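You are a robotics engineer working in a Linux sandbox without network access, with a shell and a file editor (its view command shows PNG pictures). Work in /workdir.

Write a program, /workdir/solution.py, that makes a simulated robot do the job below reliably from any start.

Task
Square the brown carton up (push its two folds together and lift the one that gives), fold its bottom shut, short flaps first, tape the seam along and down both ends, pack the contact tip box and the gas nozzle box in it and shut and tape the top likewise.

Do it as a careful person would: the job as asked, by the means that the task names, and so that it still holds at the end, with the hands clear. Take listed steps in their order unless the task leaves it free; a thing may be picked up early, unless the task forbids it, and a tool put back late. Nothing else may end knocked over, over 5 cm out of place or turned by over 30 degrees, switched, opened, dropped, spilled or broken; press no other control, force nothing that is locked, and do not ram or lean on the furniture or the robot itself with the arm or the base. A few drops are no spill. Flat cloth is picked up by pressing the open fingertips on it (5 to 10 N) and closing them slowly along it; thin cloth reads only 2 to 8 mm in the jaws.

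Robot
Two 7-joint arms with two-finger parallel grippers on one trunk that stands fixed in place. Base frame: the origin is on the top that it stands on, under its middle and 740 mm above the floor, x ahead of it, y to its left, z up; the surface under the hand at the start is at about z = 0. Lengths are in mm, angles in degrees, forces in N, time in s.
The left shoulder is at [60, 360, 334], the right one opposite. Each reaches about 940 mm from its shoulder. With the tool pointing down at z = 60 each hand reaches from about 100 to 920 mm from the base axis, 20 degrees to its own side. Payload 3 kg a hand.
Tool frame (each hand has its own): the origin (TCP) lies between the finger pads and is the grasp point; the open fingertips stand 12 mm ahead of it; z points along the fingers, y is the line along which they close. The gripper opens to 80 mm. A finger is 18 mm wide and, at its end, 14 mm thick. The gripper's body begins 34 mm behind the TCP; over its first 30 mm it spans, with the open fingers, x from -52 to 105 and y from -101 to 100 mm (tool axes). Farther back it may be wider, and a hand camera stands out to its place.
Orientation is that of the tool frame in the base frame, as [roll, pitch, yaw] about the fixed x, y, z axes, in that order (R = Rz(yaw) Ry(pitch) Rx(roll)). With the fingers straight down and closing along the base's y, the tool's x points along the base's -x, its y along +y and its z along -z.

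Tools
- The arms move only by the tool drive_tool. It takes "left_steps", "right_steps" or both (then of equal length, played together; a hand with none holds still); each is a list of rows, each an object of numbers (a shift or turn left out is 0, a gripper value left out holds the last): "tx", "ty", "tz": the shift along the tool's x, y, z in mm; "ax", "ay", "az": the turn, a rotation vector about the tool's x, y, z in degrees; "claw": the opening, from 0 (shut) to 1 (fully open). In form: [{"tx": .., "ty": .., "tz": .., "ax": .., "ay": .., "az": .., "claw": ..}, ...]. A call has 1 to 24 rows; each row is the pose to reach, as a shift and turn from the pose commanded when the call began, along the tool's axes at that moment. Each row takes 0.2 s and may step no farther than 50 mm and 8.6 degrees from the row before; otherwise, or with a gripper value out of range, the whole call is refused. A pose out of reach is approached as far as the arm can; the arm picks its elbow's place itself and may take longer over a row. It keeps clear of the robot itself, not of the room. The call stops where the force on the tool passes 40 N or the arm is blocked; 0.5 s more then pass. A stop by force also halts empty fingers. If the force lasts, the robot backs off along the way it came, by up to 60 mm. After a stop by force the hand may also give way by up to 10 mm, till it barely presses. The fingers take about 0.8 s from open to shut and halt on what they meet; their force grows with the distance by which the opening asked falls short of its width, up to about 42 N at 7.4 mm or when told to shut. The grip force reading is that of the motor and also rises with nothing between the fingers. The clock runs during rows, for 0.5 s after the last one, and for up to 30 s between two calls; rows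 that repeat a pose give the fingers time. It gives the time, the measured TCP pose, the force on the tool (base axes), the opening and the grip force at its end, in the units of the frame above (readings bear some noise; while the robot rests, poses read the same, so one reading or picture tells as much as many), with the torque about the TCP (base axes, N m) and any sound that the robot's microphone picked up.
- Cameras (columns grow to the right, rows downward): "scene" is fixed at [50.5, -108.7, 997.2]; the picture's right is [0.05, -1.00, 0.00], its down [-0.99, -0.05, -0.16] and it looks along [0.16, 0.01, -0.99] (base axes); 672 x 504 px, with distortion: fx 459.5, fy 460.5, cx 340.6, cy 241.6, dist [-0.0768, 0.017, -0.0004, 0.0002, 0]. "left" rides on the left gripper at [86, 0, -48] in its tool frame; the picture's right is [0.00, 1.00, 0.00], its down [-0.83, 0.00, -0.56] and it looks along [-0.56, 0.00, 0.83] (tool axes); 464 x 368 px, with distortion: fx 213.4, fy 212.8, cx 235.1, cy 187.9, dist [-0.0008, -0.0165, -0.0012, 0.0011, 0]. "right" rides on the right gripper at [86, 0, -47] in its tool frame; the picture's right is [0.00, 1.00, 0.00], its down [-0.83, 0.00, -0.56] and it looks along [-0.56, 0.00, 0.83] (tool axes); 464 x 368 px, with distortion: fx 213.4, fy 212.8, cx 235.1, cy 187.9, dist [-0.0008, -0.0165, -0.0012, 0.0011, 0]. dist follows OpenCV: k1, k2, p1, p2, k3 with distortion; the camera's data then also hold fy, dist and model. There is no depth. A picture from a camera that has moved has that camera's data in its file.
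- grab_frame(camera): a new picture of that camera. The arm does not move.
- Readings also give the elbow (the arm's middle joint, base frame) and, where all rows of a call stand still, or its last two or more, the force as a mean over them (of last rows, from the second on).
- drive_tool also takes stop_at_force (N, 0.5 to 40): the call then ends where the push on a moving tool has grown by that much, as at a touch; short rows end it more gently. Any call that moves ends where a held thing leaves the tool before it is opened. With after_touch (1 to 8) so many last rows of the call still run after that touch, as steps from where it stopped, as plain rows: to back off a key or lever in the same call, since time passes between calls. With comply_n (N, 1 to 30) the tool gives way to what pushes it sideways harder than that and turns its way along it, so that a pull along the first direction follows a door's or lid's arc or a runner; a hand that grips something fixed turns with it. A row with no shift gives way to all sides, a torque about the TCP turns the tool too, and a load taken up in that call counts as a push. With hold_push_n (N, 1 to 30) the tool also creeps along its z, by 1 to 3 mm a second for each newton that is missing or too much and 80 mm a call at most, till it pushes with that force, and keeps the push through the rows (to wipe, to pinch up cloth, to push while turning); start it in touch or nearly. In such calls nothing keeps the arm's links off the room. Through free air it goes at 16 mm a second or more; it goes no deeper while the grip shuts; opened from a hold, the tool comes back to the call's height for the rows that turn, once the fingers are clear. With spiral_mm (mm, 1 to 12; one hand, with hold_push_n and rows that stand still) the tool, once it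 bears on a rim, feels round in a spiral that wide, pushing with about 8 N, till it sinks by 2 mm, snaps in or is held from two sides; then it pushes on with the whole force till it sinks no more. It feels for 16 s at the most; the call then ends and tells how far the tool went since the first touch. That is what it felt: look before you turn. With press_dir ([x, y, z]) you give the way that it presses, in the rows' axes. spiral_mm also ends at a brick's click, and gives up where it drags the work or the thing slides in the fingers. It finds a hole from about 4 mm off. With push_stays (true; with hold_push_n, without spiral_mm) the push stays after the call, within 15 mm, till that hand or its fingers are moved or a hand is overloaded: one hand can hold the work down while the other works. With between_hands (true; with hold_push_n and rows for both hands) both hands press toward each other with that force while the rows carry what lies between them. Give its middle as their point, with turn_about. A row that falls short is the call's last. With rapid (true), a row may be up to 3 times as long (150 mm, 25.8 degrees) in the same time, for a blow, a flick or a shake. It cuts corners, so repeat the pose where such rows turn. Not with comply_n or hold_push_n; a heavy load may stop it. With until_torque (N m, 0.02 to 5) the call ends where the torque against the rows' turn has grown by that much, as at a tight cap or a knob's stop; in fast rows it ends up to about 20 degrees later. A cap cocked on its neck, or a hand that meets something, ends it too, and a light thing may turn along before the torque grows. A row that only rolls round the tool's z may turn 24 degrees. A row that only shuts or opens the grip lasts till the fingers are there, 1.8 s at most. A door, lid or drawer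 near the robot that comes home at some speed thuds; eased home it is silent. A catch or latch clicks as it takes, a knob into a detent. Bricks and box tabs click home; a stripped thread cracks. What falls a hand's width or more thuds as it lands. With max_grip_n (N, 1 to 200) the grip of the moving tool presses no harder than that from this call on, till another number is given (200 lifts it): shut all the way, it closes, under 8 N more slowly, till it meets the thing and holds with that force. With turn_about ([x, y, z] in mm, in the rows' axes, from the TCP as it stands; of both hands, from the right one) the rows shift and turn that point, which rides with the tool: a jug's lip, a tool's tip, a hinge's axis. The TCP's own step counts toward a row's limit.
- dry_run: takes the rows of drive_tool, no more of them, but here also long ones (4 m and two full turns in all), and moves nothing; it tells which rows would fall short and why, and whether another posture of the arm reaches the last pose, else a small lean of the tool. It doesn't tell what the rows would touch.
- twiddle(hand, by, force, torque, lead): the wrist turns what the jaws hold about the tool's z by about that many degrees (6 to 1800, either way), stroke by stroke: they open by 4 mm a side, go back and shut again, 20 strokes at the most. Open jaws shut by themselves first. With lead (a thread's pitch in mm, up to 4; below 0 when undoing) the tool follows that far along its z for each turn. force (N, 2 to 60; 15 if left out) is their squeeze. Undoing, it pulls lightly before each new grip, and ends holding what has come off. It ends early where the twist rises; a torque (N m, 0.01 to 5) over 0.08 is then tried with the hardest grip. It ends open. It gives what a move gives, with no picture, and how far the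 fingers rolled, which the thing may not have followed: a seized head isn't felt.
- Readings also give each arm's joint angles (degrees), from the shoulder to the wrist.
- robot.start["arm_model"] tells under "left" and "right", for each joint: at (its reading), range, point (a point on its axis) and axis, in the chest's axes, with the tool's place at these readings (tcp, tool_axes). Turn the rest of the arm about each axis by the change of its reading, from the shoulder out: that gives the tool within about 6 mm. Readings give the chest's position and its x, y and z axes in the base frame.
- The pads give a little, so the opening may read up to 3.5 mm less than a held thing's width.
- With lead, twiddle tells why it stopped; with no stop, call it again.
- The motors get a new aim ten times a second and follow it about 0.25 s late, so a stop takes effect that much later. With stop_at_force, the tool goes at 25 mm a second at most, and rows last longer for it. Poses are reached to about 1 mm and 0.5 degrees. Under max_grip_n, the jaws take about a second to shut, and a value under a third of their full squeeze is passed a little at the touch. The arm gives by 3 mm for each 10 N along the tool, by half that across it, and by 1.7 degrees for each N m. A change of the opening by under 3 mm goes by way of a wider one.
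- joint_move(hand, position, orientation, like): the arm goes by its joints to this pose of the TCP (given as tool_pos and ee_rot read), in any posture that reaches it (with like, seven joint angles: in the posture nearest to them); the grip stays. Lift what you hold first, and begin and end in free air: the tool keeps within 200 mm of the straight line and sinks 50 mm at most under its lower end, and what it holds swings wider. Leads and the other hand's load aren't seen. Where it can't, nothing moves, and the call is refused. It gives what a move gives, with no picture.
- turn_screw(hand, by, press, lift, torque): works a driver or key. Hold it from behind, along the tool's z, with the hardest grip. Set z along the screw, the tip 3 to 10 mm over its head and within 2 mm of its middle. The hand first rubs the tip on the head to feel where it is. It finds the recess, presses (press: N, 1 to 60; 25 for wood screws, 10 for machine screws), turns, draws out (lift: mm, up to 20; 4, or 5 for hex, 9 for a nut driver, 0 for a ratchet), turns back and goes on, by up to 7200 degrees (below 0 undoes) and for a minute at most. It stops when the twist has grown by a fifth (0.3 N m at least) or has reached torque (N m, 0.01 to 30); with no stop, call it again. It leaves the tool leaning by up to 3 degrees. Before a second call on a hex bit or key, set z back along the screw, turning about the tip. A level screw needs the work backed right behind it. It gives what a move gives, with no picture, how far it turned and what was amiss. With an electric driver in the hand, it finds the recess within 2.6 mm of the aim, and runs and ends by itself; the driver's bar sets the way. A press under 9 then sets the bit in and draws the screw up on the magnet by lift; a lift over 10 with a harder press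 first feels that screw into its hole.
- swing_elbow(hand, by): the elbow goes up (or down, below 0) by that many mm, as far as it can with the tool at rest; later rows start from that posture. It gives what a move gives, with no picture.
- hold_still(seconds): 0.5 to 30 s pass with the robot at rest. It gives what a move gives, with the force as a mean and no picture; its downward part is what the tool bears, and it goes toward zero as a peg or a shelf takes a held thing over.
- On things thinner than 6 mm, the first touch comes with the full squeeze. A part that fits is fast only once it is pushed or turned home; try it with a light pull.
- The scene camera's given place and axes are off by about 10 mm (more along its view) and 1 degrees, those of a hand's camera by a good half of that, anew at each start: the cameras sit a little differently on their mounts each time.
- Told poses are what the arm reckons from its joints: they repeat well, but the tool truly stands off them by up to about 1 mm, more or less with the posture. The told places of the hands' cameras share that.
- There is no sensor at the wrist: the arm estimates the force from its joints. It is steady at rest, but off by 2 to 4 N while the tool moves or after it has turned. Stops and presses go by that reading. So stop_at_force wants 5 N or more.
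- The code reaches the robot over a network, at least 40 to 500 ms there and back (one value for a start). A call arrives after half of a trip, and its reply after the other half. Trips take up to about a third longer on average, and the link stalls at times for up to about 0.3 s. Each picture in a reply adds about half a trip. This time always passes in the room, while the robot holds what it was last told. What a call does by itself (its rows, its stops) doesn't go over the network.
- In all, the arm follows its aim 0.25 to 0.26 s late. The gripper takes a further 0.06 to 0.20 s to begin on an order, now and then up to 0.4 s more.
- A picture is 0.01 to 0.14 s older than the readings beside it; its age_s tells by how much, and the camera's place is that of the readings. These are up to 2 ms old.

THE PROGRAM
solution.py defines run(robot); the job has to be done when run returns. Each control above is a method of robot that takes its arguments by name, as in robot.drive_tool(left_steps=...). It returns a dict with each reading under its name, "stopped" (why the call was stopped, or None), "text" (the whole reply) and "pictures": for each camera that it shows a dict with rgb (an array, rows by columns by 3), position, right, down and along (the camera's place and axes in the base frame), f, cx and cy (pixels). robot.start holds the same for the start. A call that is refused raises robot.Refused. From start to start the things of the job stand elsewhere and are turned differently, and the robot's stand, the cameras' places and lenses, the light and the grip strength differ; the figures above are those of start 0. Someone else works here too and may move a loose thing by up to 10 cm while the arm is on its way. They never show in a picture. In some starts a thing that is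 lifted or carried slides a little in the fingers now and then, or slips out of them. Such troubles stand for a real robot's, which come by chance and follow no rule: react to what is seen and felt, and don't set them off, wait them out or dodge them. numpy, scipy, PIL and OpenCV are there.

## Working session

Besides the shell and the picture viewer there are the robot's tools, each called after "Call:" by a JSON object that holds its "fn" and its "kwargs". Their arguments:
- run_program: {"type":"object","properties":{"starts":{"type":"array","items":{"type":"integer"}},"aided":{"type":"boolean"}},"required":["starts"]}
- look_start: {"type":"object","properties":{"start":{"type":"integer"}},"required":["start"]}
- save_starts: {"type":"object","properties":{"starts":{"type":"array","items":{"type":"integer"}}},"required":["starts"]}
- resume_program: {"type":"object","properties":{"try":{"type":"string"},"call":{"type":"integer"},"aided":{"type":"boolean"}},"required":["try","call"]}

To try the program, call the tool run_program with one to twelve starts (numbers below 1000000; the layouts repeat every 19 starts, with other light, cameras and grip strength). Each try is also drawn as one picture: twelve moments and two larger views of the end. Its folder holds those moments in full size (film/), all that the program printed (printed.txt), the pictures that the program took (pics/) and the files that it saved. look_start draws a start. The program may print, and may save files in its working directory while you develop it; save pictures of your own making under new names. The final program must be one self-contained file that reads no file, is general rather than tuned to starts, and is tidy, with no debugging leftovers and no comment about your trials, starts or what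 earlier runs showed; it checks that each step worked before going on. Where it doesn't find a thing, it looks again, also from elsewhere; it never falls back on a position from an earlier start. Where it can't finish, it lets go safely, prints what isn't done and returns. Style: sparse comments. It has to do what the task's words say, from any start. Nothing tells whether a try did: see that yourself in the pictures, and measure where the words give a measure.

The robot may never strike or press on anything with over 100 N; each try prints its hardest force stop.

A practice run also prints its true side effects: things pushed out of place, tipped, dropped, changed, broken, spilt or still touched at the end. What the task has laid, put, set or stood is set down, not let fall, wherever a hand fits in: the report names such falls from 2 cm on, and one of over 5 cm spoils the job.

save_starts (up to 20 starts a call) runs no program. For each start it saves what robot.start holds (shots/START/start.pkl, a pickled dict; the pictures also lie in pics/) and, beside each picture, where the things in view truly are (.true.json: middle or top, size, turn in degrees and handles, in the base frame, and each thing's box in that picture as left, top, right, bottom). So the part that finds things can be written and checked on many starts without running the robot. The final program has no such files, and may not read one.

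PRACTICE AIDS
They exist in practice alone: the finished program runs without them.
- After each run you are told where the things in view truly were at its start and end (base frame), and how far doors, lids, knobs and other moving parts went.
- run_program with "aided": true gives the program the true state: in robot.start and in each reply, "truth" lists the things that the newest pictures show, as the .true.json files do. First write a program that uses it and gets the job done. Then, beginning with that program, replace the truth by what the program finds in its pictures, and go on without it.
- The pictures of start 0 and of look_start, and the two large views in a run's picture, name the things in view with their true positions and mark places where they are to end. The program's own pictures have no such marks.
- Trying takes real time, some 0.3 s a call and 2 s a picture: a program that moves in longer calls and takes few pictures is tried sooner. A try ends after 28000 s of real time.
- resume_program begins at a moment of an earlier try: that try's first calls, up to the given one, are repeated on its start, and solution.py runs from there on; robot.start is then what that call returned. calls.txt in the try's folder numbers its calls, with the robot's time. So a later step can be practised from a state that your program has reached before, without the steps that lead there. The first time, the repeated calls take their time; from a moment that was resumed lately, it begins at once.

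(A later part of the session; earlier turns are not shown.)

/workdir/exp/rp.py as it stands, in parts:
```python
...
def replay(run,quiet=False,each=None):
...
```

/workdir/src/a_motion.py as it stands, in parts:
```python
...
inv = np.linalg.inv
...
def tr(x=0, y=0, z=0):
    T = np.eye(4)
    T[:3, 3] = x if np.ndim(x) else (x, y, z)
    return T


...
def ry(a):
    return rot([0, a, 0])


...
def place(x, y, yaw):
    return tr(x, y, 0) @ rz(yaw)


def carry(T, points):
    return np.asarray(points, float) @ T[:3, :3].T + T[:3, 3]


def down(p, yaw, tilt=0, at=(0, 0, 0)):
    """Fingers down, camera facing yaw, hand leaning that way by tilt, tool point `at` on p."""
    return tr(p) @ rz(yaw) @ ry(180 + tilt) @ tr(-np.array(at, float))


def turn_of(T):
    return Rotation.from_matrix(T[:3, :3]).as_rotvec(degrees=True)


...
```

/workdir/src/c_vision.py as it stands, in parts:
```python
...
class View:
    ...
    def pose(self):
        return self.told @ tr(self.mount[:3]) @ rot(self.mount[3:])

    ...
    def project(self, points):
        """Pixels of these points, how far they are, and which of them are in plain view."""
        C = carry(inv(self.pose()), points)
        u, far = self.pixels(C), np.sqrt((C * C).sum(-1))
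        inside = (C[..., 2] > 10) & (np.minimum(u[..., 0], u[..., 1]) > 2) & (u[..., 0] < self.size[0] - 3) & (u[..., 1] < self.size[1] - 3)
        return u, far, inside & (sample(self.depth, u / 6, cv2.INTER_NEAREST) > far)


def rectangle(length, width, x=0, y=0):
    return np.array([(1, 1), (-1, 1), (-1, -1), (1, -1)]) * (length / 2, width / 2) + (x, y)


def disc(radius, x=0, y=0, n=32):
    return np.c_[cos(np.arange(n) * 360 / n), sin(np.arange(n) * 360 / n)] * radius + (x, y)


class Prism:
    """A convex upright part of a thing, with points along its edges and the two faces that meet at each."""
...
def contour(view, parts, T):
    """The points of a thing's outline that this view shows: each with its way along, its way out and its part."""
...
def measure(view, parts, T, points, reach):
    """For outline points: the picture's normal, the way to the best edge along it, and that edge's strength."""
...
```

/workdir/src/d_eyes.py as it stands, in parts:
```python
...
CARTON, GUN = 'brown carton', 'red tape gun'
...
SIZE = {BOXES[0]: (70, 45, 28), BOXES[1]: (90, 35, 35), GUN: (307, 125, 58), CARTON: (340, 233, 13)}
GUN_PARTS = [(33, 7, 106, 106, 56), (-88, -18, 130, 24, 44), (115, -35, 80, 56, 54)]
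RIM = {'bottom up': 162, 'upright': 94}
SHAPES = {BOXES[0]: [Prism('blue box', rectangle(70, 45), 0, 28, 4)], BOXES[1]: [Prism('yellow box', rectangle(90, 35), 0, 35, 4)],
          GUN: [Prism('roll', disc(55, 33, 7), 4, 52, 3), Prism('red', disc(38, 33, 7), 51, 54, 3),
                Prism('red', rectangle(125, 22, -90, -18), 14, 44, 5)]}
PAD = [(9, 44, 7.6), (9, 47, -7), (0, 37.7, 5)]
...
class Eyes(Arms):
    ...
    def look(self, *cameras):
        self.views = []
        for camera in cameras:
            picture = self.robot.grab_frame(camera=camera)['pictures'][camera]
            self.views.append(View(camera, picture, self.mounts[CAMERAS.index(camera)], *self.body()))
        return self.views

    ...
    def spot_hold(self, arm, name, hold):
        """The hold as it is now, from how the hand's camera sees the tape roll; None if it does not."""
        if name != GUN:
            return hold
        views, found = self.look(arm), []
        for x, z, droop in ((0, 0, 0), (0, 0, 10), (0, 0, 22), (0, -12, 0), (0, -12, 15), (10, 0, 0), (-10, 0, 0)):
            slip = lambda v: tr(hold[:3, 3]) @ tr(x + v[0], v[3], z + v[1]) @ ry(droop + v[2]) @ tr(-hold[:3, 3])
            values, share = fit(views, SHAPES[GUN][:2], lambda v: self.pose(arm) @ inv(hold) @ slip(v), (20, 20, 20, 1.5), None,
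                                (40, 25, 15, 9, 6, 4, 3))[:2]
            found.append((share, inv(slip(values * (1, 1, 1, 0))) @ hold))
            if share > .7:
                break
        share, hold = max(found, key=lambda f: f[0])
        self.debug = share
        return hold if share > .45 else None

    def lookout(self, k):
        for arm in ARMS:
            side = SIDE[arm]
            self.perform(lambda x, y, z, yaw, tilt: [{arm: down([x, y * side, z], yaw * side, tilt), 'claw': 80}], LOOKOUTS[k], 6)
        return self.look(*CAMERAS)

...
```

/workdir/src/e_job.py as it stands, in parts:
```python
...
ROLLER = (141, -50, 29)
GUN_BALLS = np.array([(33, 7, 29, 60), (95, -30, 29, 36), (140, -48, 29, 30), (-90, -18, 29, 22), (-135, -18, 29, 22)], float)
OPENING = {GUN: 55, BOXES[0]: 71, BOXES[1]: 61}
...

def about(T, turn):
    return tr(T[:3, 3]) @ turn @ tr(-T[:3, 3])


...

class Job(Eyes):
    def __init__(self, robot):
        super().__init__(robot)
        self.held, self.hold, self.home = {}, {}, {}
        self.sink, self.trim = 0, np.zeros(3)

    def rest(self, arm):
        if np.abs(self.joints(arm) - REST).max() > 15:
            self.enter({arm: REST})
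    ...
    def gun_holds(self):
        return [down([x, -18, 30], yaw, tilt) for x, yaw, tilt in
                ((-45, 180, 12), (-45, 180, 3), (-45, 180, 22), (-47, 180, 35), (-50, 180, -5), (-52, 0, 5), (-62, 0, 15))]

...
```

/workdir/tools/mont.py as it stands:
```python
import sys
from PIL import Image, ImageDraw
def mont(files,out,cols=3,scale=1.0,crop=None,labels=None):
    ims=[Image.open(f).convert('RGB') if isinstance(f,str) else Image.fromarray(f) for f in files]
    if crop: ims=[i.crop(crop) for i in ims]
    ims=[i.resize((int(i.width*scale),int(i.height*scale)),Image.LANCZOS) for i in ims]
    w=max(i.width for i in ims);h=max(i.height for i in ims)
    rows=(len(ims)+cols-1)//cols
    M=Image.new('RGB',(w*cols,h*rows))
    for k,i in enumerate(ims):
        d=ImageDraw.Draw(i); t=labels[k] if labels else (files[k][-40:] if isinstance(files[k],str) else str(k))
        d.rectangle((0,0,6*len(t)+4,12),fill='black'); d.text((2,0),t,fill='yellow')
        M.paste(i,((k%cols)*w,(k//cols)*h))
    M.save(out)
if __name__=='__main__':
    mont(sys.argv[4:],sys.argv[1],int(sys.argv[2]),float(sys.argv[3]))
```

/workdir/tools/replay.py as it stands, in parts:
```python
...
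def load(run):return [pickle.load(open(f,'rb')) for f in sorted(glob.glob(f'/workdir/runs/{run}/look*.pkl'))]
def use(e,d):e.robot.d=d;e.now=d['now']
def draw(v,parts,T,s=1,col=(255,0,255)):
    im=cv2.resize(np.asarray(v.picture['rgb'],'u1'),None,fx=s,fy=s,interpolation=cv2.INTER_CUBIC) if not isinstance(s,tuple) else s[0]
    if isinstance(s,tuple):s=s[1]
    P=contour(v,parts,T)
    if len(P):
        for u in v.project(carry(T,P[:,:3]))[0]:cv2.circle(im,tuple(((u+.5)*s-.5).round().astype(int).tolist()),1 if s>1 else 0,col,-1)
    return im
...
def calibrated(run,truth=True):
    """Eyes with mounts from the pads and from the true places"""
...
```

View /workdir/v/a.png

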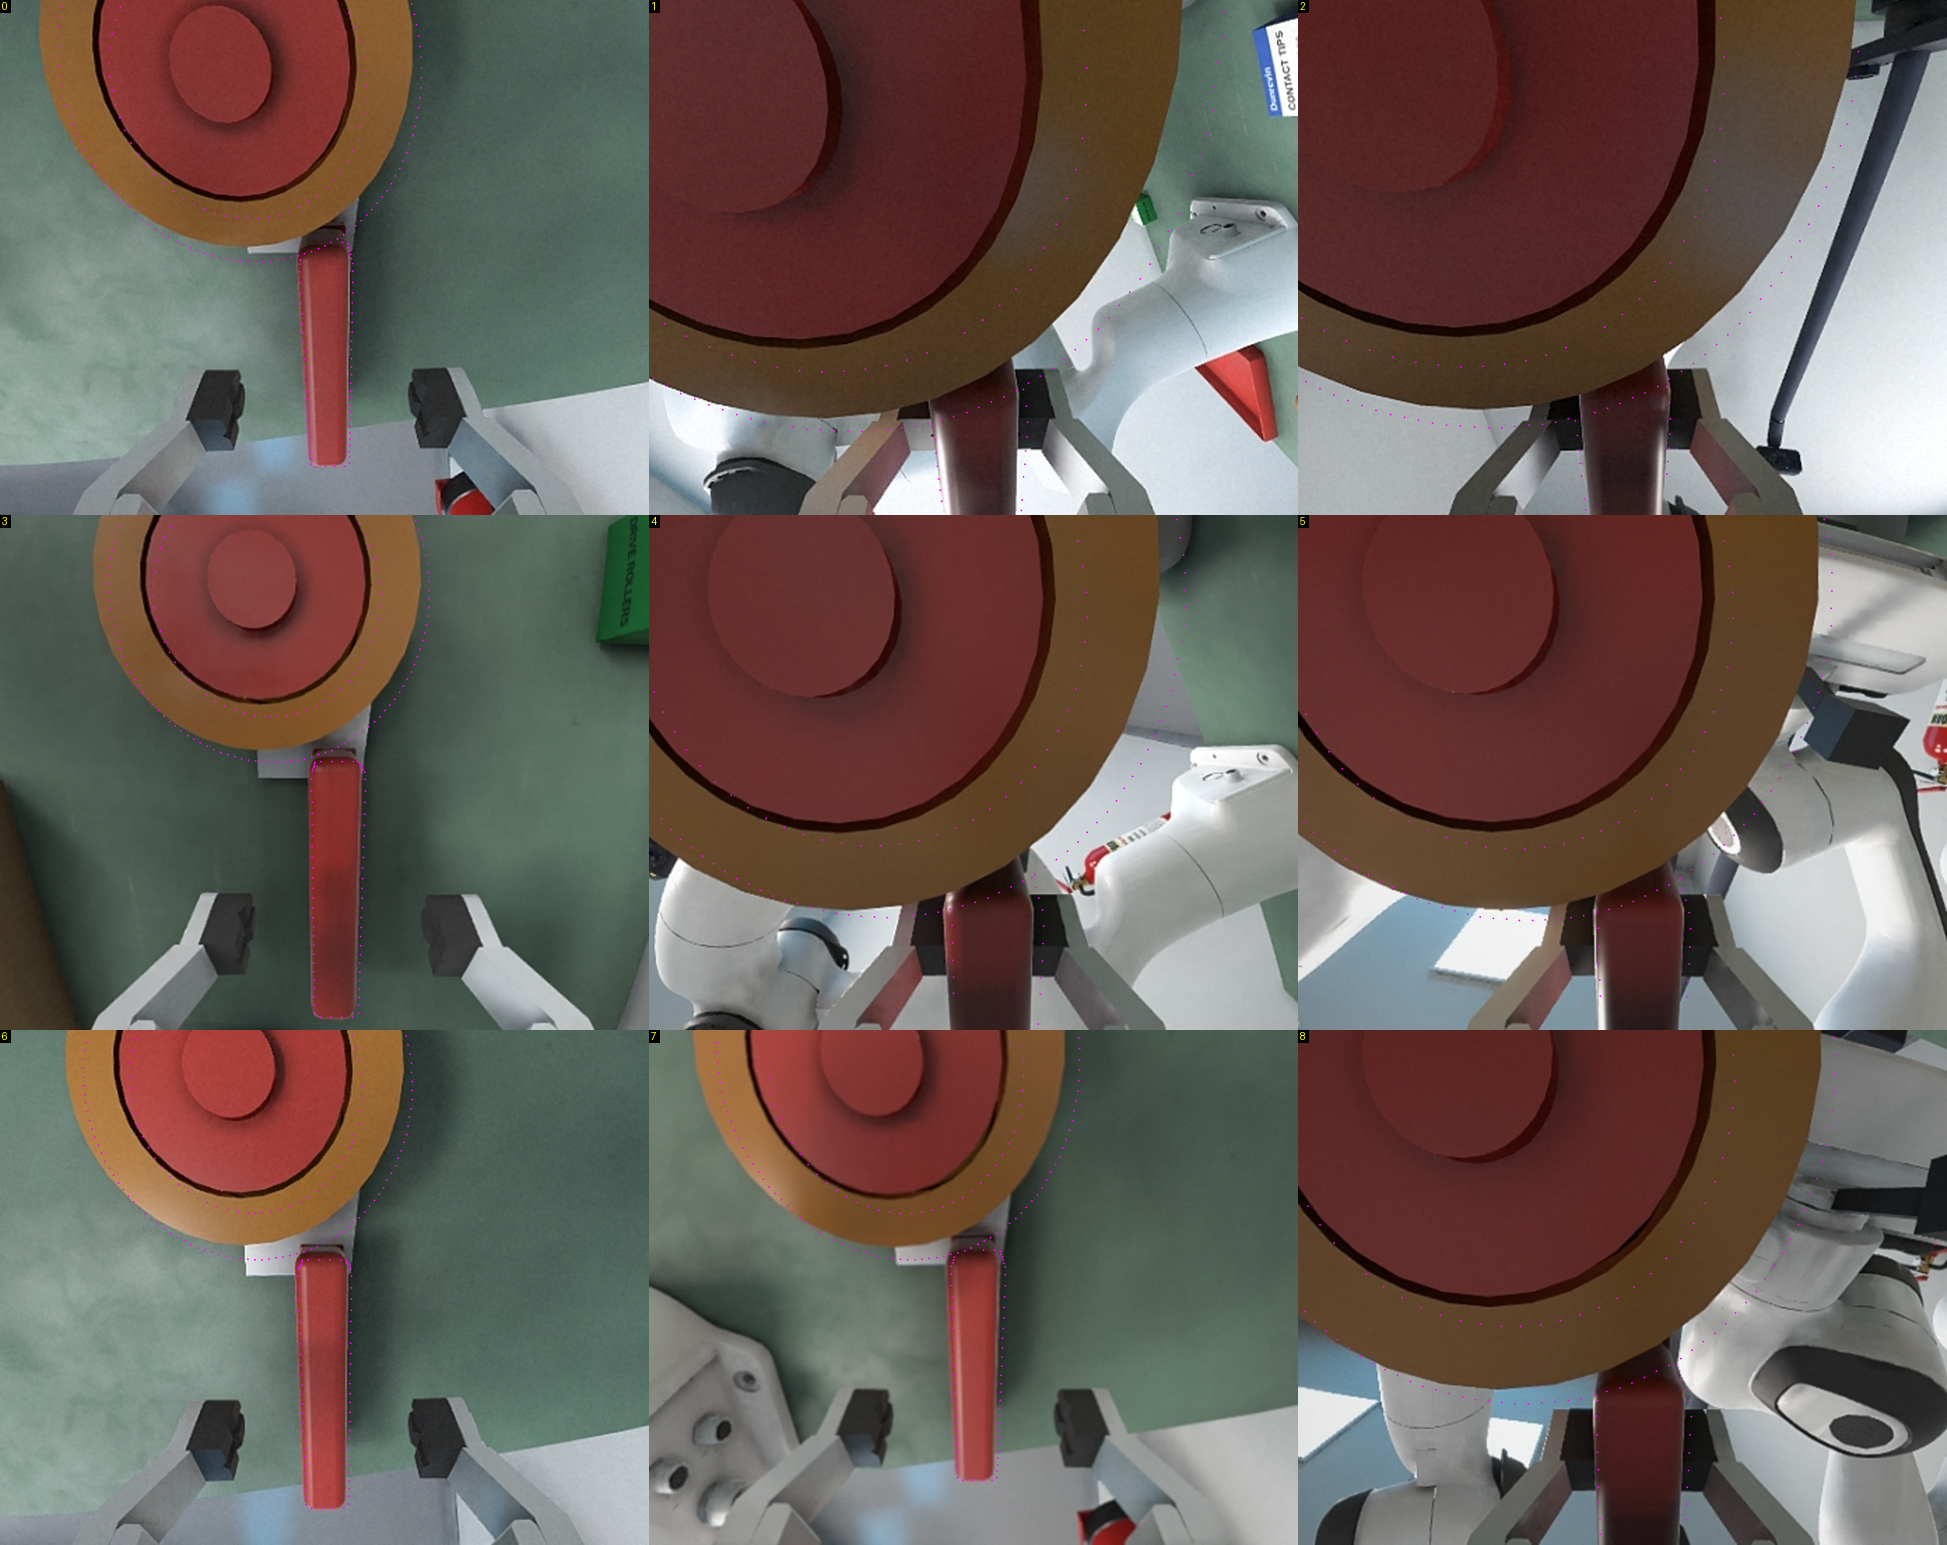

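```bash
cd /workdir; cat > exp/gun4.py <<'E'
exec(open('/workdir/tools/replay.py').read())
S=pickle.load(open('/tmp/gunviews.pkl','rb'))
def parts(p):return [Prism('roll',disc(p[2],p[0],p[1]),5,p[3],3),Prism('red',disc(p[4],p[0],p[1]),p[5]-3,p[5],3),Prism('red',rectangle(p[6],p[8],-27-p[6]/2,p[7]),14,p[9],5)]
p=np.array([37,8,54,52,37,54,125,-18,22,44.])
for reach in(20,14,9,6,4,4,3):
    P=parts(p);A=[];b=[]
    for v,T,w in S:
        c=contour(v,P,T);n,off,st=measure(v,P,T,c,reach);k=c[:,9];D=np.zeros((len(c),10,3));rad=np.c_[c[:,:2]-p[:2],0*k];rad/=np.linalg.norm(rad,axis=1)[:,None]
        D[k<2,0]=(1,0,0);D[k<2,1]=(0,1,0);D[k==0,2]=rad[k==0];D[(k==0)&(c[:,2]>p[3]-1),3]=(0,0,1);D[k==1,4]=rad[k==1];D[k==1,5]=(0,0,1)
        D[(k==2)&(c[:,0]<-26.9-p[6]),6]=(-1,0,0);D[k==2,7]=(0,1,0);D[k==2,8,1]=(c[k==2,1]-p[7])/p[8];D[(k==2)&(c[:,2]>p[9]-1),9]=(0,0,1)
        u=v.project(carry(T,c[:,:3]))[0];J=((v.project(carry(T,c[:,None,:3]+D*.1))[0]-u[:,None])*n[:,None]).sum(2)*10
        wt=np.sqrt(st)/(1+(off/(reach/2.5))**2)*(1 if w==GUN else .4);A.append(J*wt[:,None]);b.append(off*wt)
    A=np.vstack(A);b=np.hstack(b);p+=np.linalg.solve(A.T@A+np.eye(10),A.T@b);print(p)
P=parts(p)
for v,T,w in S:
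    x,sh,c=fit([v],P,lambda x:T@place(*x),(40,40,20),None,(20,12,9,6,4,3))[:3];print(w[:4],x,'%.2f'%sh,end=' | ')
mont([draw(v,P,T,2) for v,T,_ in S[::5]][:6],'v/a.png',3,0.7)
E
python3 exp/gun4.py
```

```text
[ 37.7   9.9  54.   54.4  36.9  54.9 126.9 -16.6  21.5  43. ]
[ 37.9  10.4  54.3  54.4  36.7  55.6 127.3 -16.4  21.6  42.7]
[ 38.   10.5  54.4  54.4  36.5  56.1 127.5 -16.4  21.7  42.6]
[ 38.   10.6  54.5  54.3  36.4  56.3 127.6 -16.4  21.8  42.6]
[ 37.9  10.6  54.5  54.3  36.4  56.3 127.5 -16.4  21.8  42.7]
[ 37.9  10.6  54.5  54.4  36.4  56.4 127.5 -16.4  21.8  42.7]
[ 37.9  10.6  54.5  54.4  36.4  56.4 127.5 -16.5  21.8  42.8]
red  [ 1.4 -0.4 -0.1] 0.90 | hold [ 1.7 -2.1  0.4] 0.28 | hold [ 1.1 -2.1  0.5] 0.37 | hold [ 1.3  0.6 -0.4] 0.25 | hold [ 1.5 -0.7 -0.3] 0.51 | red  [ 2.  -0.8 -0.6] 0.90 | hold [ 1.5 -1.5 -0.3] 0.28 | red  [1.2 0.4 0.3] 0.90 | hold [ 1.5 -0.2  0.2] 0.51 | red  [-0.3 -0.1  0. ] 0.96 | hold [-0.7 -0.9  0. ] 0.55 | hold [-1.1  0.1  0.6] 0.55 | hold [-1.7  1.4  1.3] 0.58 | red  [-0.6  0.6  0.4] 0.95 | hold [-0.5 -0.6  0.2] 0.59 | hold [-1.  -0.2  0.6] 0.56 | hold [-1.7  2.   1.3] 0.59 | red  [ 1.5 -0.4  0. ] 0.92 | red  [0.7 0.1 0.2] 0.95 | hold [-1.4 -2.4 -0.3] 0.61 | hold [-1.  -1.2  0.1] 0.66 | red  [0.  1.2 0.5] 0.95 | red  [-0.2  0.1 -0.4] 0.94 | hold [-0.2 -0.8  0.1] 0.67 | hold [-0.8 -0.3  0.3] 0.69 | red  [-0.2  0.6 -0.5] 0.73 | red  [ 0.1 -0.1 -0.6] 0.72 | 
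```

```bash
cd /workdir; python3 - <<'E'
p='src/d_eyes.py';s=open(p).read()
s=s.replace("""Prism('roll', disc(55, 33, 7), 4, 52, 3), Prism('red', disc(38, 33, 7), 51, 54, 3),
                Prism('red', rectangle(125, 22, -90, -18), 14, 44, 5)]}""","""Prism('roll', disc(54.5, 38, 10), 5, 54.4, 3), Prism('red', disc(36.4, 38, 10), 53.5, 56.4, 3),
                Prism('red', rectangle(127.5, 22, -90.7, -17.2), 14, 43, 5)]}""")
s=s.replace("GUN_PARTS = [(33, 7, 106, 106, 56)","GUN_PARTS = [(38, 10, 106, 106, 56)")
open(p,'w').write(s)
p='src/e_job.py';s=open(p).read()
s=s.replace("GUN_BALLS = np.array([(33, 7, 29, 60)","GUN_BALLS = np.array([(38, 10, 29, 60)").replace("down([x, -18, 30], yaw, tilt)","down([x, -17.4, 30], yaw, tilt)")
open(p,'w').write(s)
E
cat > exp/hold3.py <<'E'
exec(open('/workdir/tools/replay.py').read())
ims=[]
def slip(H,H0):
    D=H0@inv(H);return np.r_[(carry(D,(141,-50,29))-(141,-50,29))[[0,2]],turn_of(D)[1]]
H0=None
for run in sys.argv[1:]:
    D,e=calibrated(run);o=[]
    for i,d in enumerate(D):
        if d['what']=='hold' and d['held'].get(d['arm'])==GUN and GUN in d['truth']:
            use(e,d);arm=d['arm'];hold=d['hold'][arm];t=d['truth'][GUN]
            G=e.pose(arm)@inv(hold);c,h=carry(inv(G),[t['centre'],t['handles'][0]]);v=c-h;a=np.degrees(np.arctan2(v[2],v[0]))
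            true=inv(tr(c[0],0,c[2])@ry(-a)@tr(0,0,-29))@hold
            t0=time.time();H=e.spot_hold(arm,GUN,hold)
            o.append(f"{i} {slip(true,hold)} {'LOST' if H is None else slip(H,true)} {e.debug:.2f} {time.time()-t0:.1f}s")
            if H is None or np.abs(slip(H,true)).max()>5:ims.append(draw(e.views[0],SHAPES[GUN][:2],e.pose(arm)@inv(true if H is None else H),2))
    print(run,*o,sep=' | ')
if ims:mont(ims[:12],'v/a.png',4,0.5)
E
python3 exp/hold3.py 043_start13 043_start2 039_start13 039_start2 042_start13 042_start2
```

```text
043_start13 | 20 [ 0.1  0.7 -0.2] [ -0.1 -11.5   4.2] 0.64 0.1s | 21 [ 0.2  0.4 -0.2] [ -0.2 -11.    4.1] 0.58 0.1s | 22 [-0.1 -0.5  0.1] [ -1.4 -11.3   4. ] 0.69 0.1s | 23 [ 0.1 -2.6  0.7] [ 1.  -6.6  3.2] 0.73 0.0s | 42 [ 1.3  0.4 -0.1] [-1.1 -4.1  0.5] 0.58 0.1s
043_start2 | 1 [ 0.2 -1.3  0.4] [ 2.  -7.   3.5] 0.77 0.0s | 20 [ 0.4 -1.   0.3] [-0.7  6.1 -2.7] 0.68 0.1s | 21 [ 0.4  0.5 -0. ] [-1.2  6.  -3. ] 0.65 0.1s | 22 [ 0.5 -1.   0.2] [-2.1  7.3 -3.1] 0.72 0.0s | 23 [ 0.5 -3.1  0.8] [-1.4 -4.4  2.7] 0.72 0.0s | 40 [-0.3  0.1  0.2] [-0.8  3.2 -1.9] 0.73 0.0s | 41 [ 0.3 -1.2  0.3] [-1.4  5.6 -2.4] 0.70 0.1s | 42 [-0.5 -0.1 -0.1] [-2.1  5.5 -2.5] 0.70 0.0s | 43 [-0.3 -1.5  0.4] [-1.3 -6.2  3.1] 0.69 0.1s
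039_start13 | 27 [ 1.6  0.8 -0.3] [-1.5  6.9 -3.1] 0.73 0.0s | 28 [ 0.7  1.5 -0.4] [-1.6 -2.5  0.9] 0.68 0.1s | 29 [-0.3 -0.  -0.1] [-1.   3.5 -1.3] 0.75 0.0s | 30 [-6.9  8.5 -2.7] LOST 0.41 0.1s | 31 [ 3.9 18.7 -5.3] [ 0.5 -5.3  3.1] 0.69 0.1s
039_start2 | 1 [ 0.6  0.6 -0.3] [ 4.  -5.9  3.3] 0.91 0.0s | 40 [ 0.4 -2.7  0.9] [-2.1  9.3 -4.2] 0.72 0.1s | 41 [ 2.2 -1.1  0.4] [-2.   6.6 -3. ] 0.78 0.0s | 42 [ 3.  -1.2  0.6] [-3.2 -0.7  0.3] 0.75 0.0s | 43 [-0.9  1.3 -0.4] [-2.2 -0.  -0.1] 0.64 0.1s | 44 [-0.6 -1.3  0.3] [-2.4  7.  -2.9] 0.75 0.0s | 45 [-0.1  0.7 -0. ] [-2.7 -0.3  0.1] 0.73 0.0s | 46 [ -1.4 -21.2   6.1] [-2.9 -1.1  0.7] 0.85 0.0s
042_start13 | 18 [ 1.  -1.7  0.4] [ -1.4 -10.2   3.9] 0.61 0.1s | 19 [ 0.1 -1.4  0.5] [ -0.8 -10.3   3.7] 0.57 0.1s | 20 [23.  32.7 -9.2] LOST 0.13 0.1s | 23 [ 0.7 -1.9  0.5] [ -1.4 -10.    3.7] 0.56 0.1s | 24 [-0.  -3.3  0.9] [-1.3 -0.9 -0.8] 0.59 0.1s | 25 [24.6 26.9 -7.6] [-17.7 -53.3  21.4] 0.48 0.1s | 28 [ 0.1 -2.6  0.7] [-1.1 -7.8  3.1] 0.63 0.1s | 29 [-0.5 -1.1  0.4] [-1.  -9.5  3.5] 0.60 0.1s | 30 [ 14.   38.  -10.8] [ 0.4 -5.1  1.8] 0.69 0.1s
042_start2 | 22 [ 0.1 -1.2  0.5] [-0.3  6.4 -3.1] 0.77 0.0s | 23 [ 0.1 -1.2  0.4] [-0.6  7.  -3.1] 0.82 0.0s | 24 [ 12.1  36.8 -10.8] [-0.3 -3.   1.9] 0.83 0.0s | 27 [ 0.3 -2.7  0.8] [-0.6  7.  -3. ] 0.78 0.0s | 28 [ 0.1 -2.7  0.8] [-0.4  4.2 -1.6] 0.75 0.0s | 29 [ 15.5  39.4 -11.1] [-0.9 -3.7  1.9] 0.86 0.0s | 34 [ 1.4 -1.3  0.5] [-1.9  6.6 -3.1] 0.75 0.0s | 35 [ 0.1 -2.   0.7] [-0.8  8.4 -3.7] 0.82 0.0s
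```

View /workdir/v/a.png

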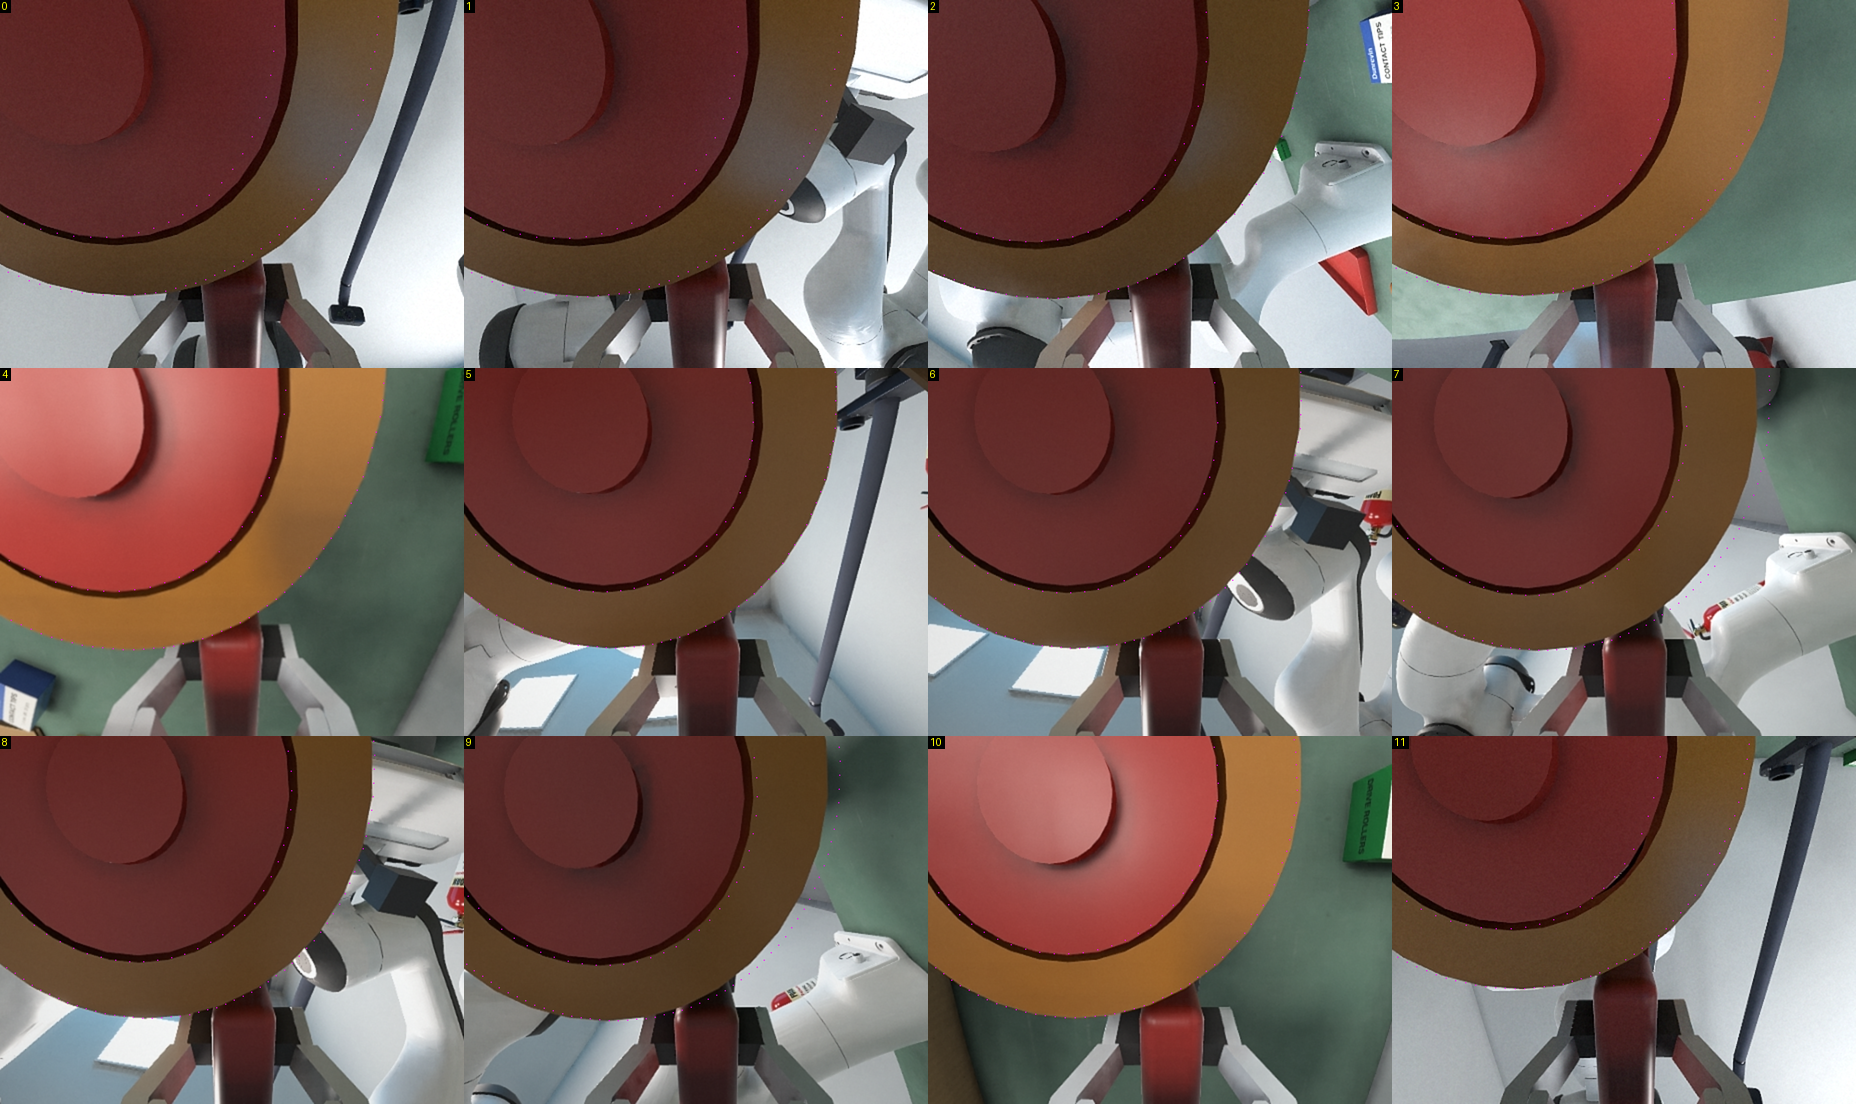

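```bash
cd /workdir; python3 - <<'E'
p='src/d_eyes.py';s=open(p).read()
a=s.index("        views, found = self.look(arm), []\n");b=s.index("    def lookout(self")
s=s[:a]+'''        views, found = self.look(arm), []
        for x, z, droop, loose in [(0, 0, 0, .1)] + [(x, z, d, 5) for x in (0, 14, -12) for z in (0, -12) for d in (0, 12, -10)]:
            slip = lambda v: about(hold, tr(x + v[0], v[3], z + v[1]) @ ry(droop + v[2]))
            values, share = fit(views, SHAPES[GUN][:2], lambda v: self.pose(arm) @ inv(hold) @ slip(v), (20, loose, 20, 1), None,
                                (40, 25, 15, 9, 6, 4, 4))[:2]
            found.append((share - loose / 50, inv(slip(values * (1, 1, 1, 0))) @ hold))
            if found[-1][0] > .55:
                break
        share, hold = max(found, key=lambda f: f[0])
        self.debug = share
        return hold if share > .35 else None

'''+s[b:]
open(p,'w').write(s)
p='src/e_job.py';s=open(p).read()
a=s.index("def about(T");b=s.index("class Job(")
blk=s[a:b];s=s[:a]+s[b:];open(p,'w').write(s)
p='src/a_motion.py';s=open(p).read()
s=s.replace("def turn_of(T):",blk+"def turn_of(T):");open(p,'w').write(s)
E
python3 exp/hold3.py 043_start13 043_start2 039_start13 039_start2 042_start13 042_start2
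```

```text
043_start13 | 20 [ 0.1  0.7 -0.2] [ -0.1 -11.5   4.2] 0.53 0.3s | 21 [ 0.2  0.4 -0.2] [ -0.2 -10.9   4.1] 0.49 0.3s | 22 [-0.1 -0.5  0.1] [ -1.4 -10.    3.2] 0.64 0.0s | 23 [ 0.1 -2.6  0.7] [ 1.  -6.5  3.2] 0.63 0.0s | 42 [ 1.3  0.4 -0.1] [-0.4  0.3 -1.1] 0.51 0.3s
043_start2 | 1 [ 0.2 -1.3  0.4] [ 2.3  3.7 -1.1] 0.57 0.0s | 20 [ 0.4 -1.   0.3] [-0.7  2.1 -0.6] 0.62 0.0s | 21 [ 0.4  0.5 -0. ] [-0.7  0.4 -0.2] 0.59 0.0s | 22 [ 0.5 -1.   0.2] [-1.9  1.6 -0.4] 0.63 0.0s | 23 [ 0.5 -3.1  0.8] [-1.4 -4.3  2.7] 0.62 0.0s | 40 [-0.3  0.1  0.2] [-0.5  0.8 -0.5] 0.65 0.0s | 41 [ 0.3 -1.2  0.3] [-1.2  2.2 -0.7] 0.62 0.0s | 42 [-0.5 -0.1 -0.1] [-1.9  0.1  0.1] 0.61 0.0s | 43 [-0.3 -1.5  0.4] [-1.1 -5.3  2.8] 0.57 0.0s
039_start13 | 27 [ 1.6  0.8 -0.3] [-1.5  0.3 -0. ] 0.72 0.0s | 28 [ 0.7  1.5 -0.4] [-1.4 -0.3 -0. ] 0.65 0.0s | 29 [-0.3 -0.  -0.1] [-1.   1.5 -0.4] 0.77 0.0s | 30 [-6.9  8.5 -2.7] LOST 0.17 0.3s | 31 [ 3.9 18.7 -5.3] [ 0.2  8.9 -3.2] 0.56 0.0s
039_start2 | 1 [ 0.6  0.6 -0.3] [ 5.4  4.5 -1.2] 0.79 0.0s | 40 [ 0.4 -2.7  0.9] [-1.9  1.2 -0.4] 0.63 0.0s | 41 [ 2.2 -1.1  0.4] [-2.1  0.8 -0.3] 0.74 0.0s | 42 [ 3.  -1.2  0.6] [-3.   1.7 -0.8] 0.77 0.0s | 43 [-0.9  1.3 -0.4] [-2.3 -1.   0.3] 0.63 0.0s | 44 [-0.6 -1.3  0.3] [-2.6  1.6 -0.4] 0.74 0.0s | 45 [-0.1  0.7 -0. ] [-2.6  0.8 -0.4] 0.73 0.0s | 46 [ -1.4 -21.2   6.1] [-2.6  1.2 -0.4] 0.84 0.0s
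042_start13 | 18 [ 1.  -1.7  0.4] [-1.8  0.3 -1.1] 0.55 0.0s | 19 [ 0.1 -1.4  0.5] [ -2.2 -10.7   3.1] 0.43 0.3s | 20 [23.  32.7 -9.2] [ 1.9  1.9 -0.6] 0.66 0.1s | 23 [ 0.7 -1.9  0.5] [-1.7  0.7 -1.4] 0.56 0.2s | 24 [-0.  -3.3  0.9] [-1.2 -0.6 -0.9] 0.52 0.2s | 25 [24.6 26.9 -7.6] [ 1.2  1.2 -0.4] 0.73 0.1s | 28 [ 0.1 -2.6  0.7] [-1.2 -7.7  3. ] 0.55 0.2s | 29 [-0.5 -1.1  0.4] [-1.1 -9.5  3.4] 0.50 0.2s | 30 [ 14.   38.  -10.8] [ 0.9  4.1 -1.8] 0.58 0.0s
042_start2 | 22 [ 0.1 -1.2  0.5] [-0.3  0.2 -0.2] 0.70 0.0s | 23 [ 0.1 -1.2  0.4] [-0.7  1.2 -0.4] 0.74 0.0s | 24 [ 12.1  36.8 -10.8] [ 0.4  6.3 -2.1] 0.68 0.0s | 27 [ 0.3 -2.7  0.8] [-0.6  1.7 -0.5] 0.69 0.0s | 28 [ 0.1 -2.7  0.8] [-0.5  1.7 -0.5] 0.76 0.0s | 29 [ 15.5  39.4 -11.1] [ 0.1  8.4 -3.2] 0.68 0.0s | 34 [ 1.4 -1.3  0.5] [-1.9  0.9 -0.4] 0.68 0.0s | 35 [ 0.1 -2.   0.7] [-0.7  2.1 -0.7] 0.74 0.0s
```

```bash
cd /workdir; sed -i 's/\[(0, 0, 0, .1)\] + \[(x, z, d, 5)/[(0, 0, 0, .01)] + [(x, z, d, 5)/' src/d_eyes.py;  python3 exp/hold3.py 043_start13 043_start2 039_start13 042_start13 042_start2; sed -i 's/fit(views, SHAPES\[GUN\]\[:2\]/fit(views, SHAPES[GUN][:1]/' src/d_eyes.py; python3 exp/hold3.py 043_start13 043_start2 039_start13 039_start2 042_start13 042_start2
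```

```text
043_start13 | 20 [ 0.1  0.7 -0.2] [ -0.1 -11.5   4.2] 0.53 0.4s | 21 [ 0.2  0.4 -0.2] [ -0.2 -10.9   4.1] 0.49 0.3s | 22 [-0.1 -0.5  0.1] [-1.4 -9.9  3.1] 0.65 0.0s | 23 [ 0.1 -2.6  0.7] [ 1.  -6.5  3.2] 0.63 0.0s | 42 [ 1.3  0.4 -0.1] [-0.4  0.3 -1.1] 0.51 0.3s
043_start2 | 1 [ 0.2 -1.3  0.4] [ 2.3  3.7 -1.1] 0.58 0.0s | 20 [ 0.4 -1.   0.3] [-0.6  2.  -0.6] 0.59 0.0s | 21 [ 0.4  0.5 -0. ] [-0.7  0.4 -0.2] 0.60 0.0s | 22 [ 0.5 -1.   0.2] [-1.9  1.6 -0.4] 0.63 0.0s | 23 [ 0.5 -3.1  0.8] [-1.4 -4.3  2.7] 0.62 0.0s | 40 [-0.3  0.1  0.2] [-0.5  0.8 -0.5] 0.66 0.0s | 41 [ 0.3 -1.2  0.3] [-1.2  2.1 -0.6] 0.63 0.0s | 42 [-0.5 -0.1 -0.1] [-1.9  0.1  0.1] 0.61 0.0s | 43 [-0.3 -1.5  0.4] [-0.7  2.2 -0.6] 0.56 0.0s
039_start13 | 27 [ 1.6  0.8 -0.3] [-1.5  0.3 -0. ] 0.73 0.0s | 28 [ 0.7  1.5 -0.4] [-1.4 -0.3 -0. ] 0.65 0.0s | 29 [-0.3 -0.  -0.1] [-1.   1.5 -0.4] 0.77 0.0s | 30 [-6.9  8.5 -2.7] LOST 0.17 0.3s | 31 [ 3.9 18.7 -5.3] [ 0.2  9.  -3.2] 0.57 0.0s
042_start13 | 18 [ 1.  -1.7  0.4] [-1.8  0.3 -1.1] 0.55 0.0s | 19 [ 0.1 -1.4  0.5] [ -2.2 -10.6   3.1] 0.43 0.2s | 20 [23.  32.7 -9.2] [ 1.9  1.9 -0.6] 0.66 0.0s | 23 [ 0.7 -1.9  0.5] [-1.7  0.7 -1.4] 0.56 0.2s | 24 [-0.  -3.3  0.9] [-1.2 -0.6 -0.9] 0.52 0.2s | 25 [24.6 26.9 -7.6] [ 1.2  1.2 -0.4] 0.73 0.1s | 28 [ 0.1 -2.6  0.7] [-1.2 -7.7  3. ] 0.55 0.2s | 29 [-0.5 -1.1  0.4] [-1.1 -9.5  3.4] 0.50 0.2s | 30 [ 14.   38.  -10.8] [ 1.1  4.6 -2. ] 0.59 0.0s
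042_start2 | 22 [ 0.1 -1.2  0.5] [-0.3  0.2 -0.2] 0.70 0.0s | 23 [ 0.1 -1.2  0.4] [-0.7  1.2 -0.4] 0.74 0.0s | 24 [ 12.1  36.8 -10.8] [ 0.4  6.4 -2.1] 0.69 0.0s | 27 [ 0.3 -2.7  0.8] [-0.6  1.7 -0.5] 0.69 0.0s | 28 [ 0.1 -2.7  0.8] [-0.5  1.7 -0.5] 0.77 0.0s | 29 [ 15.5  39.4 -11.1] [ 0.1  8.4 -3.2] 0.66 0.0s | 34 [ 1.4 -1.3  0.5] [-1.9  0.9 -0.4] 0.68 0.0s | 35 [ 0.1 -2.   0.7] [-0.7  2.1 -0.7] 0.74 0.0s
043_start13 | 20 [ 0.1  0.7 -0.2] [ 0.2 -6.2  1.9] 0.71 0.0s | 21 [ 0.2  0.4 -0.2] [ 0.  -5.5  1.8] 0.71 0.0s | 22 [-0.1 -0.5  0.1] [-0.9 -6.4  2. ] 0.80 0.0s | 23 [ 0.1 -2.6  0.7] [ 1.   1.4 -0.3] 0.81 0.0s | 42 [ 1.3  0.4 -0.1] [ 0.  -6.   1.8] 0.73 0.0s
043_start2 | 1 [ 0.2 -1.3  0.4] [ 2.2  3.2 -0.9] 0.85 0.0s | 20 [ 0.4 -1.   0.3] [-0.2  2.3 -0.7] 0.85 0.0s | 21 [ 0.4  0.5 -0. ] [-0.7  0.3 -0.2] 0.87 0.0s | 22 [ 0.5 -1.   0.2] [-1.8  1.4 -0.3] 0.85 0.0s | 23 [ 0.5 -3.1  0.8] [-0.9  4.2 -1.1] 0.83 0.0s | 40 [-0.3  0.1  0.2] [-0.4  0.7 -0.5] 0.86 0.0s | 41 [ 0.3 -1.2  0.3] [-1.1  1.9 -0.5] 0.85 0.0s | 42 [-0.5 -0.1 -0.1] [-1.8  0.1  0.1] 0.86 0.0s | 43 [-0.3 -1.5  0.4] [-0.8  2.2 -0.6] 0.81 0.0s
039_start13 | 27 [ 1.6  0.8 -0.3] [-1.7 -0.6  0.2] 0.88 0.0s | 28 [ 0.7  1.5 -0.4] [-1.5 -0.9  0.2] 0.81 0.0s | 29 [-0.3 -0.  -0.1] [-1.3  0.   0.1] 0.82 0.0s | 30 [-6.9  8.5 -2.7] LOST 0.22 0.2s | 31 [ 3.9 18.7 -5.3] [ 0.1  8.8 -3.2] 0.80 0.0s
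039_start2 | 1 [ 0.6  0.6 -0.3] [ 5.2  4.  -1.1] 0.91 0.0s | 40 [ 0.4 -2.7  0.9] [-1.9  0.9 -0.3] 0.91 0.0s | 41 [ 2.2 -1.1  0.4] [-2.1  0.2 -0.2] 0.90 0.0s | 42 [ 3.  -1.2  0.6] [-3.1  1.1 -0.6] 0.89 0.0s | 43 [-0.9  1.3 -0.4] [-2.3 -1.3  0.4] 0.68 0.0s | 44 [-0.6 -1.3  0.3] [-2.5  1.1 -0.3] 0.81 0.0s | 45 [-0.1  0.7 -0. ] [-2.7  0.2 -0.2] 0.86 0.0s | 46 [ -1.4 -21.2   6.1] [-2.6  0.7 -0.2] 0.93 0.0s
042_start13 | 18 [ 1.  -1.7  0.4] [-1.  -4.4  1.4] 0.77 0.0s | 19 [ 0.1 -1.4  0.5] [-0.5 -5.4  1.5] 0.75 0.0s | 20 [23.  32.7 -9.2] [ 2.   8.7 -3.5] 0.67 0.1s | 23 [ 0.7 -1.9  0.5] [-1.  -4.8  1.4] 0.76 0.0s | 24 [-0.  -3.3  0.9] [-0.2 -5.2  1.6] 0.72 0.0s | 25 [24.6 26.9 -7.6] [ 1.3 18.8 -7.7] 0.76 0.1s | 28 [ 0.1 -2.6  0.7] [-0.8 -2.6  0.8] 0.74 0.0s | 29 [-0.5 -1.1  0.4] [-0.6 -4.2  1.2] 0.74 0.0s | 30 [ 14.   38.  -10.8] [ 1.   4.5 -2. ] 0.78 0.0s
042_start2 | 22 [ 0.1 -1.2  0.5] [-0.4 -0.3 -0. ] 0.91 0.0s | 23 [ 0.1 -1.2  0.4] [-0.7  0.5 -0.2] 0.91 0.0s | 24 [ 12.1  36.8 -10.8] [ 0.3  6.1 -2. ] 0.84 0.0s | 27 [ 0.3 -2.7  0.8] [-0.7  1.2 -0.3] 0.91 0.0s | 28 [ 0.1 -2.7  0.8] [-0.5  1.1 -0.3] 0.93 0.0s | 29 [ 15.5  39.4 -11.1] [-0.1  7.3 -2.8] 0.84 0.0s | 34 [ 1.4 -1.3  0.5] [-1.9  0.4 -0.2] 0.91 0.0s | 35 [ 0.1 -2.   0.7] [-0.7  1.5 -0.5] 0.92 0.0s
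```

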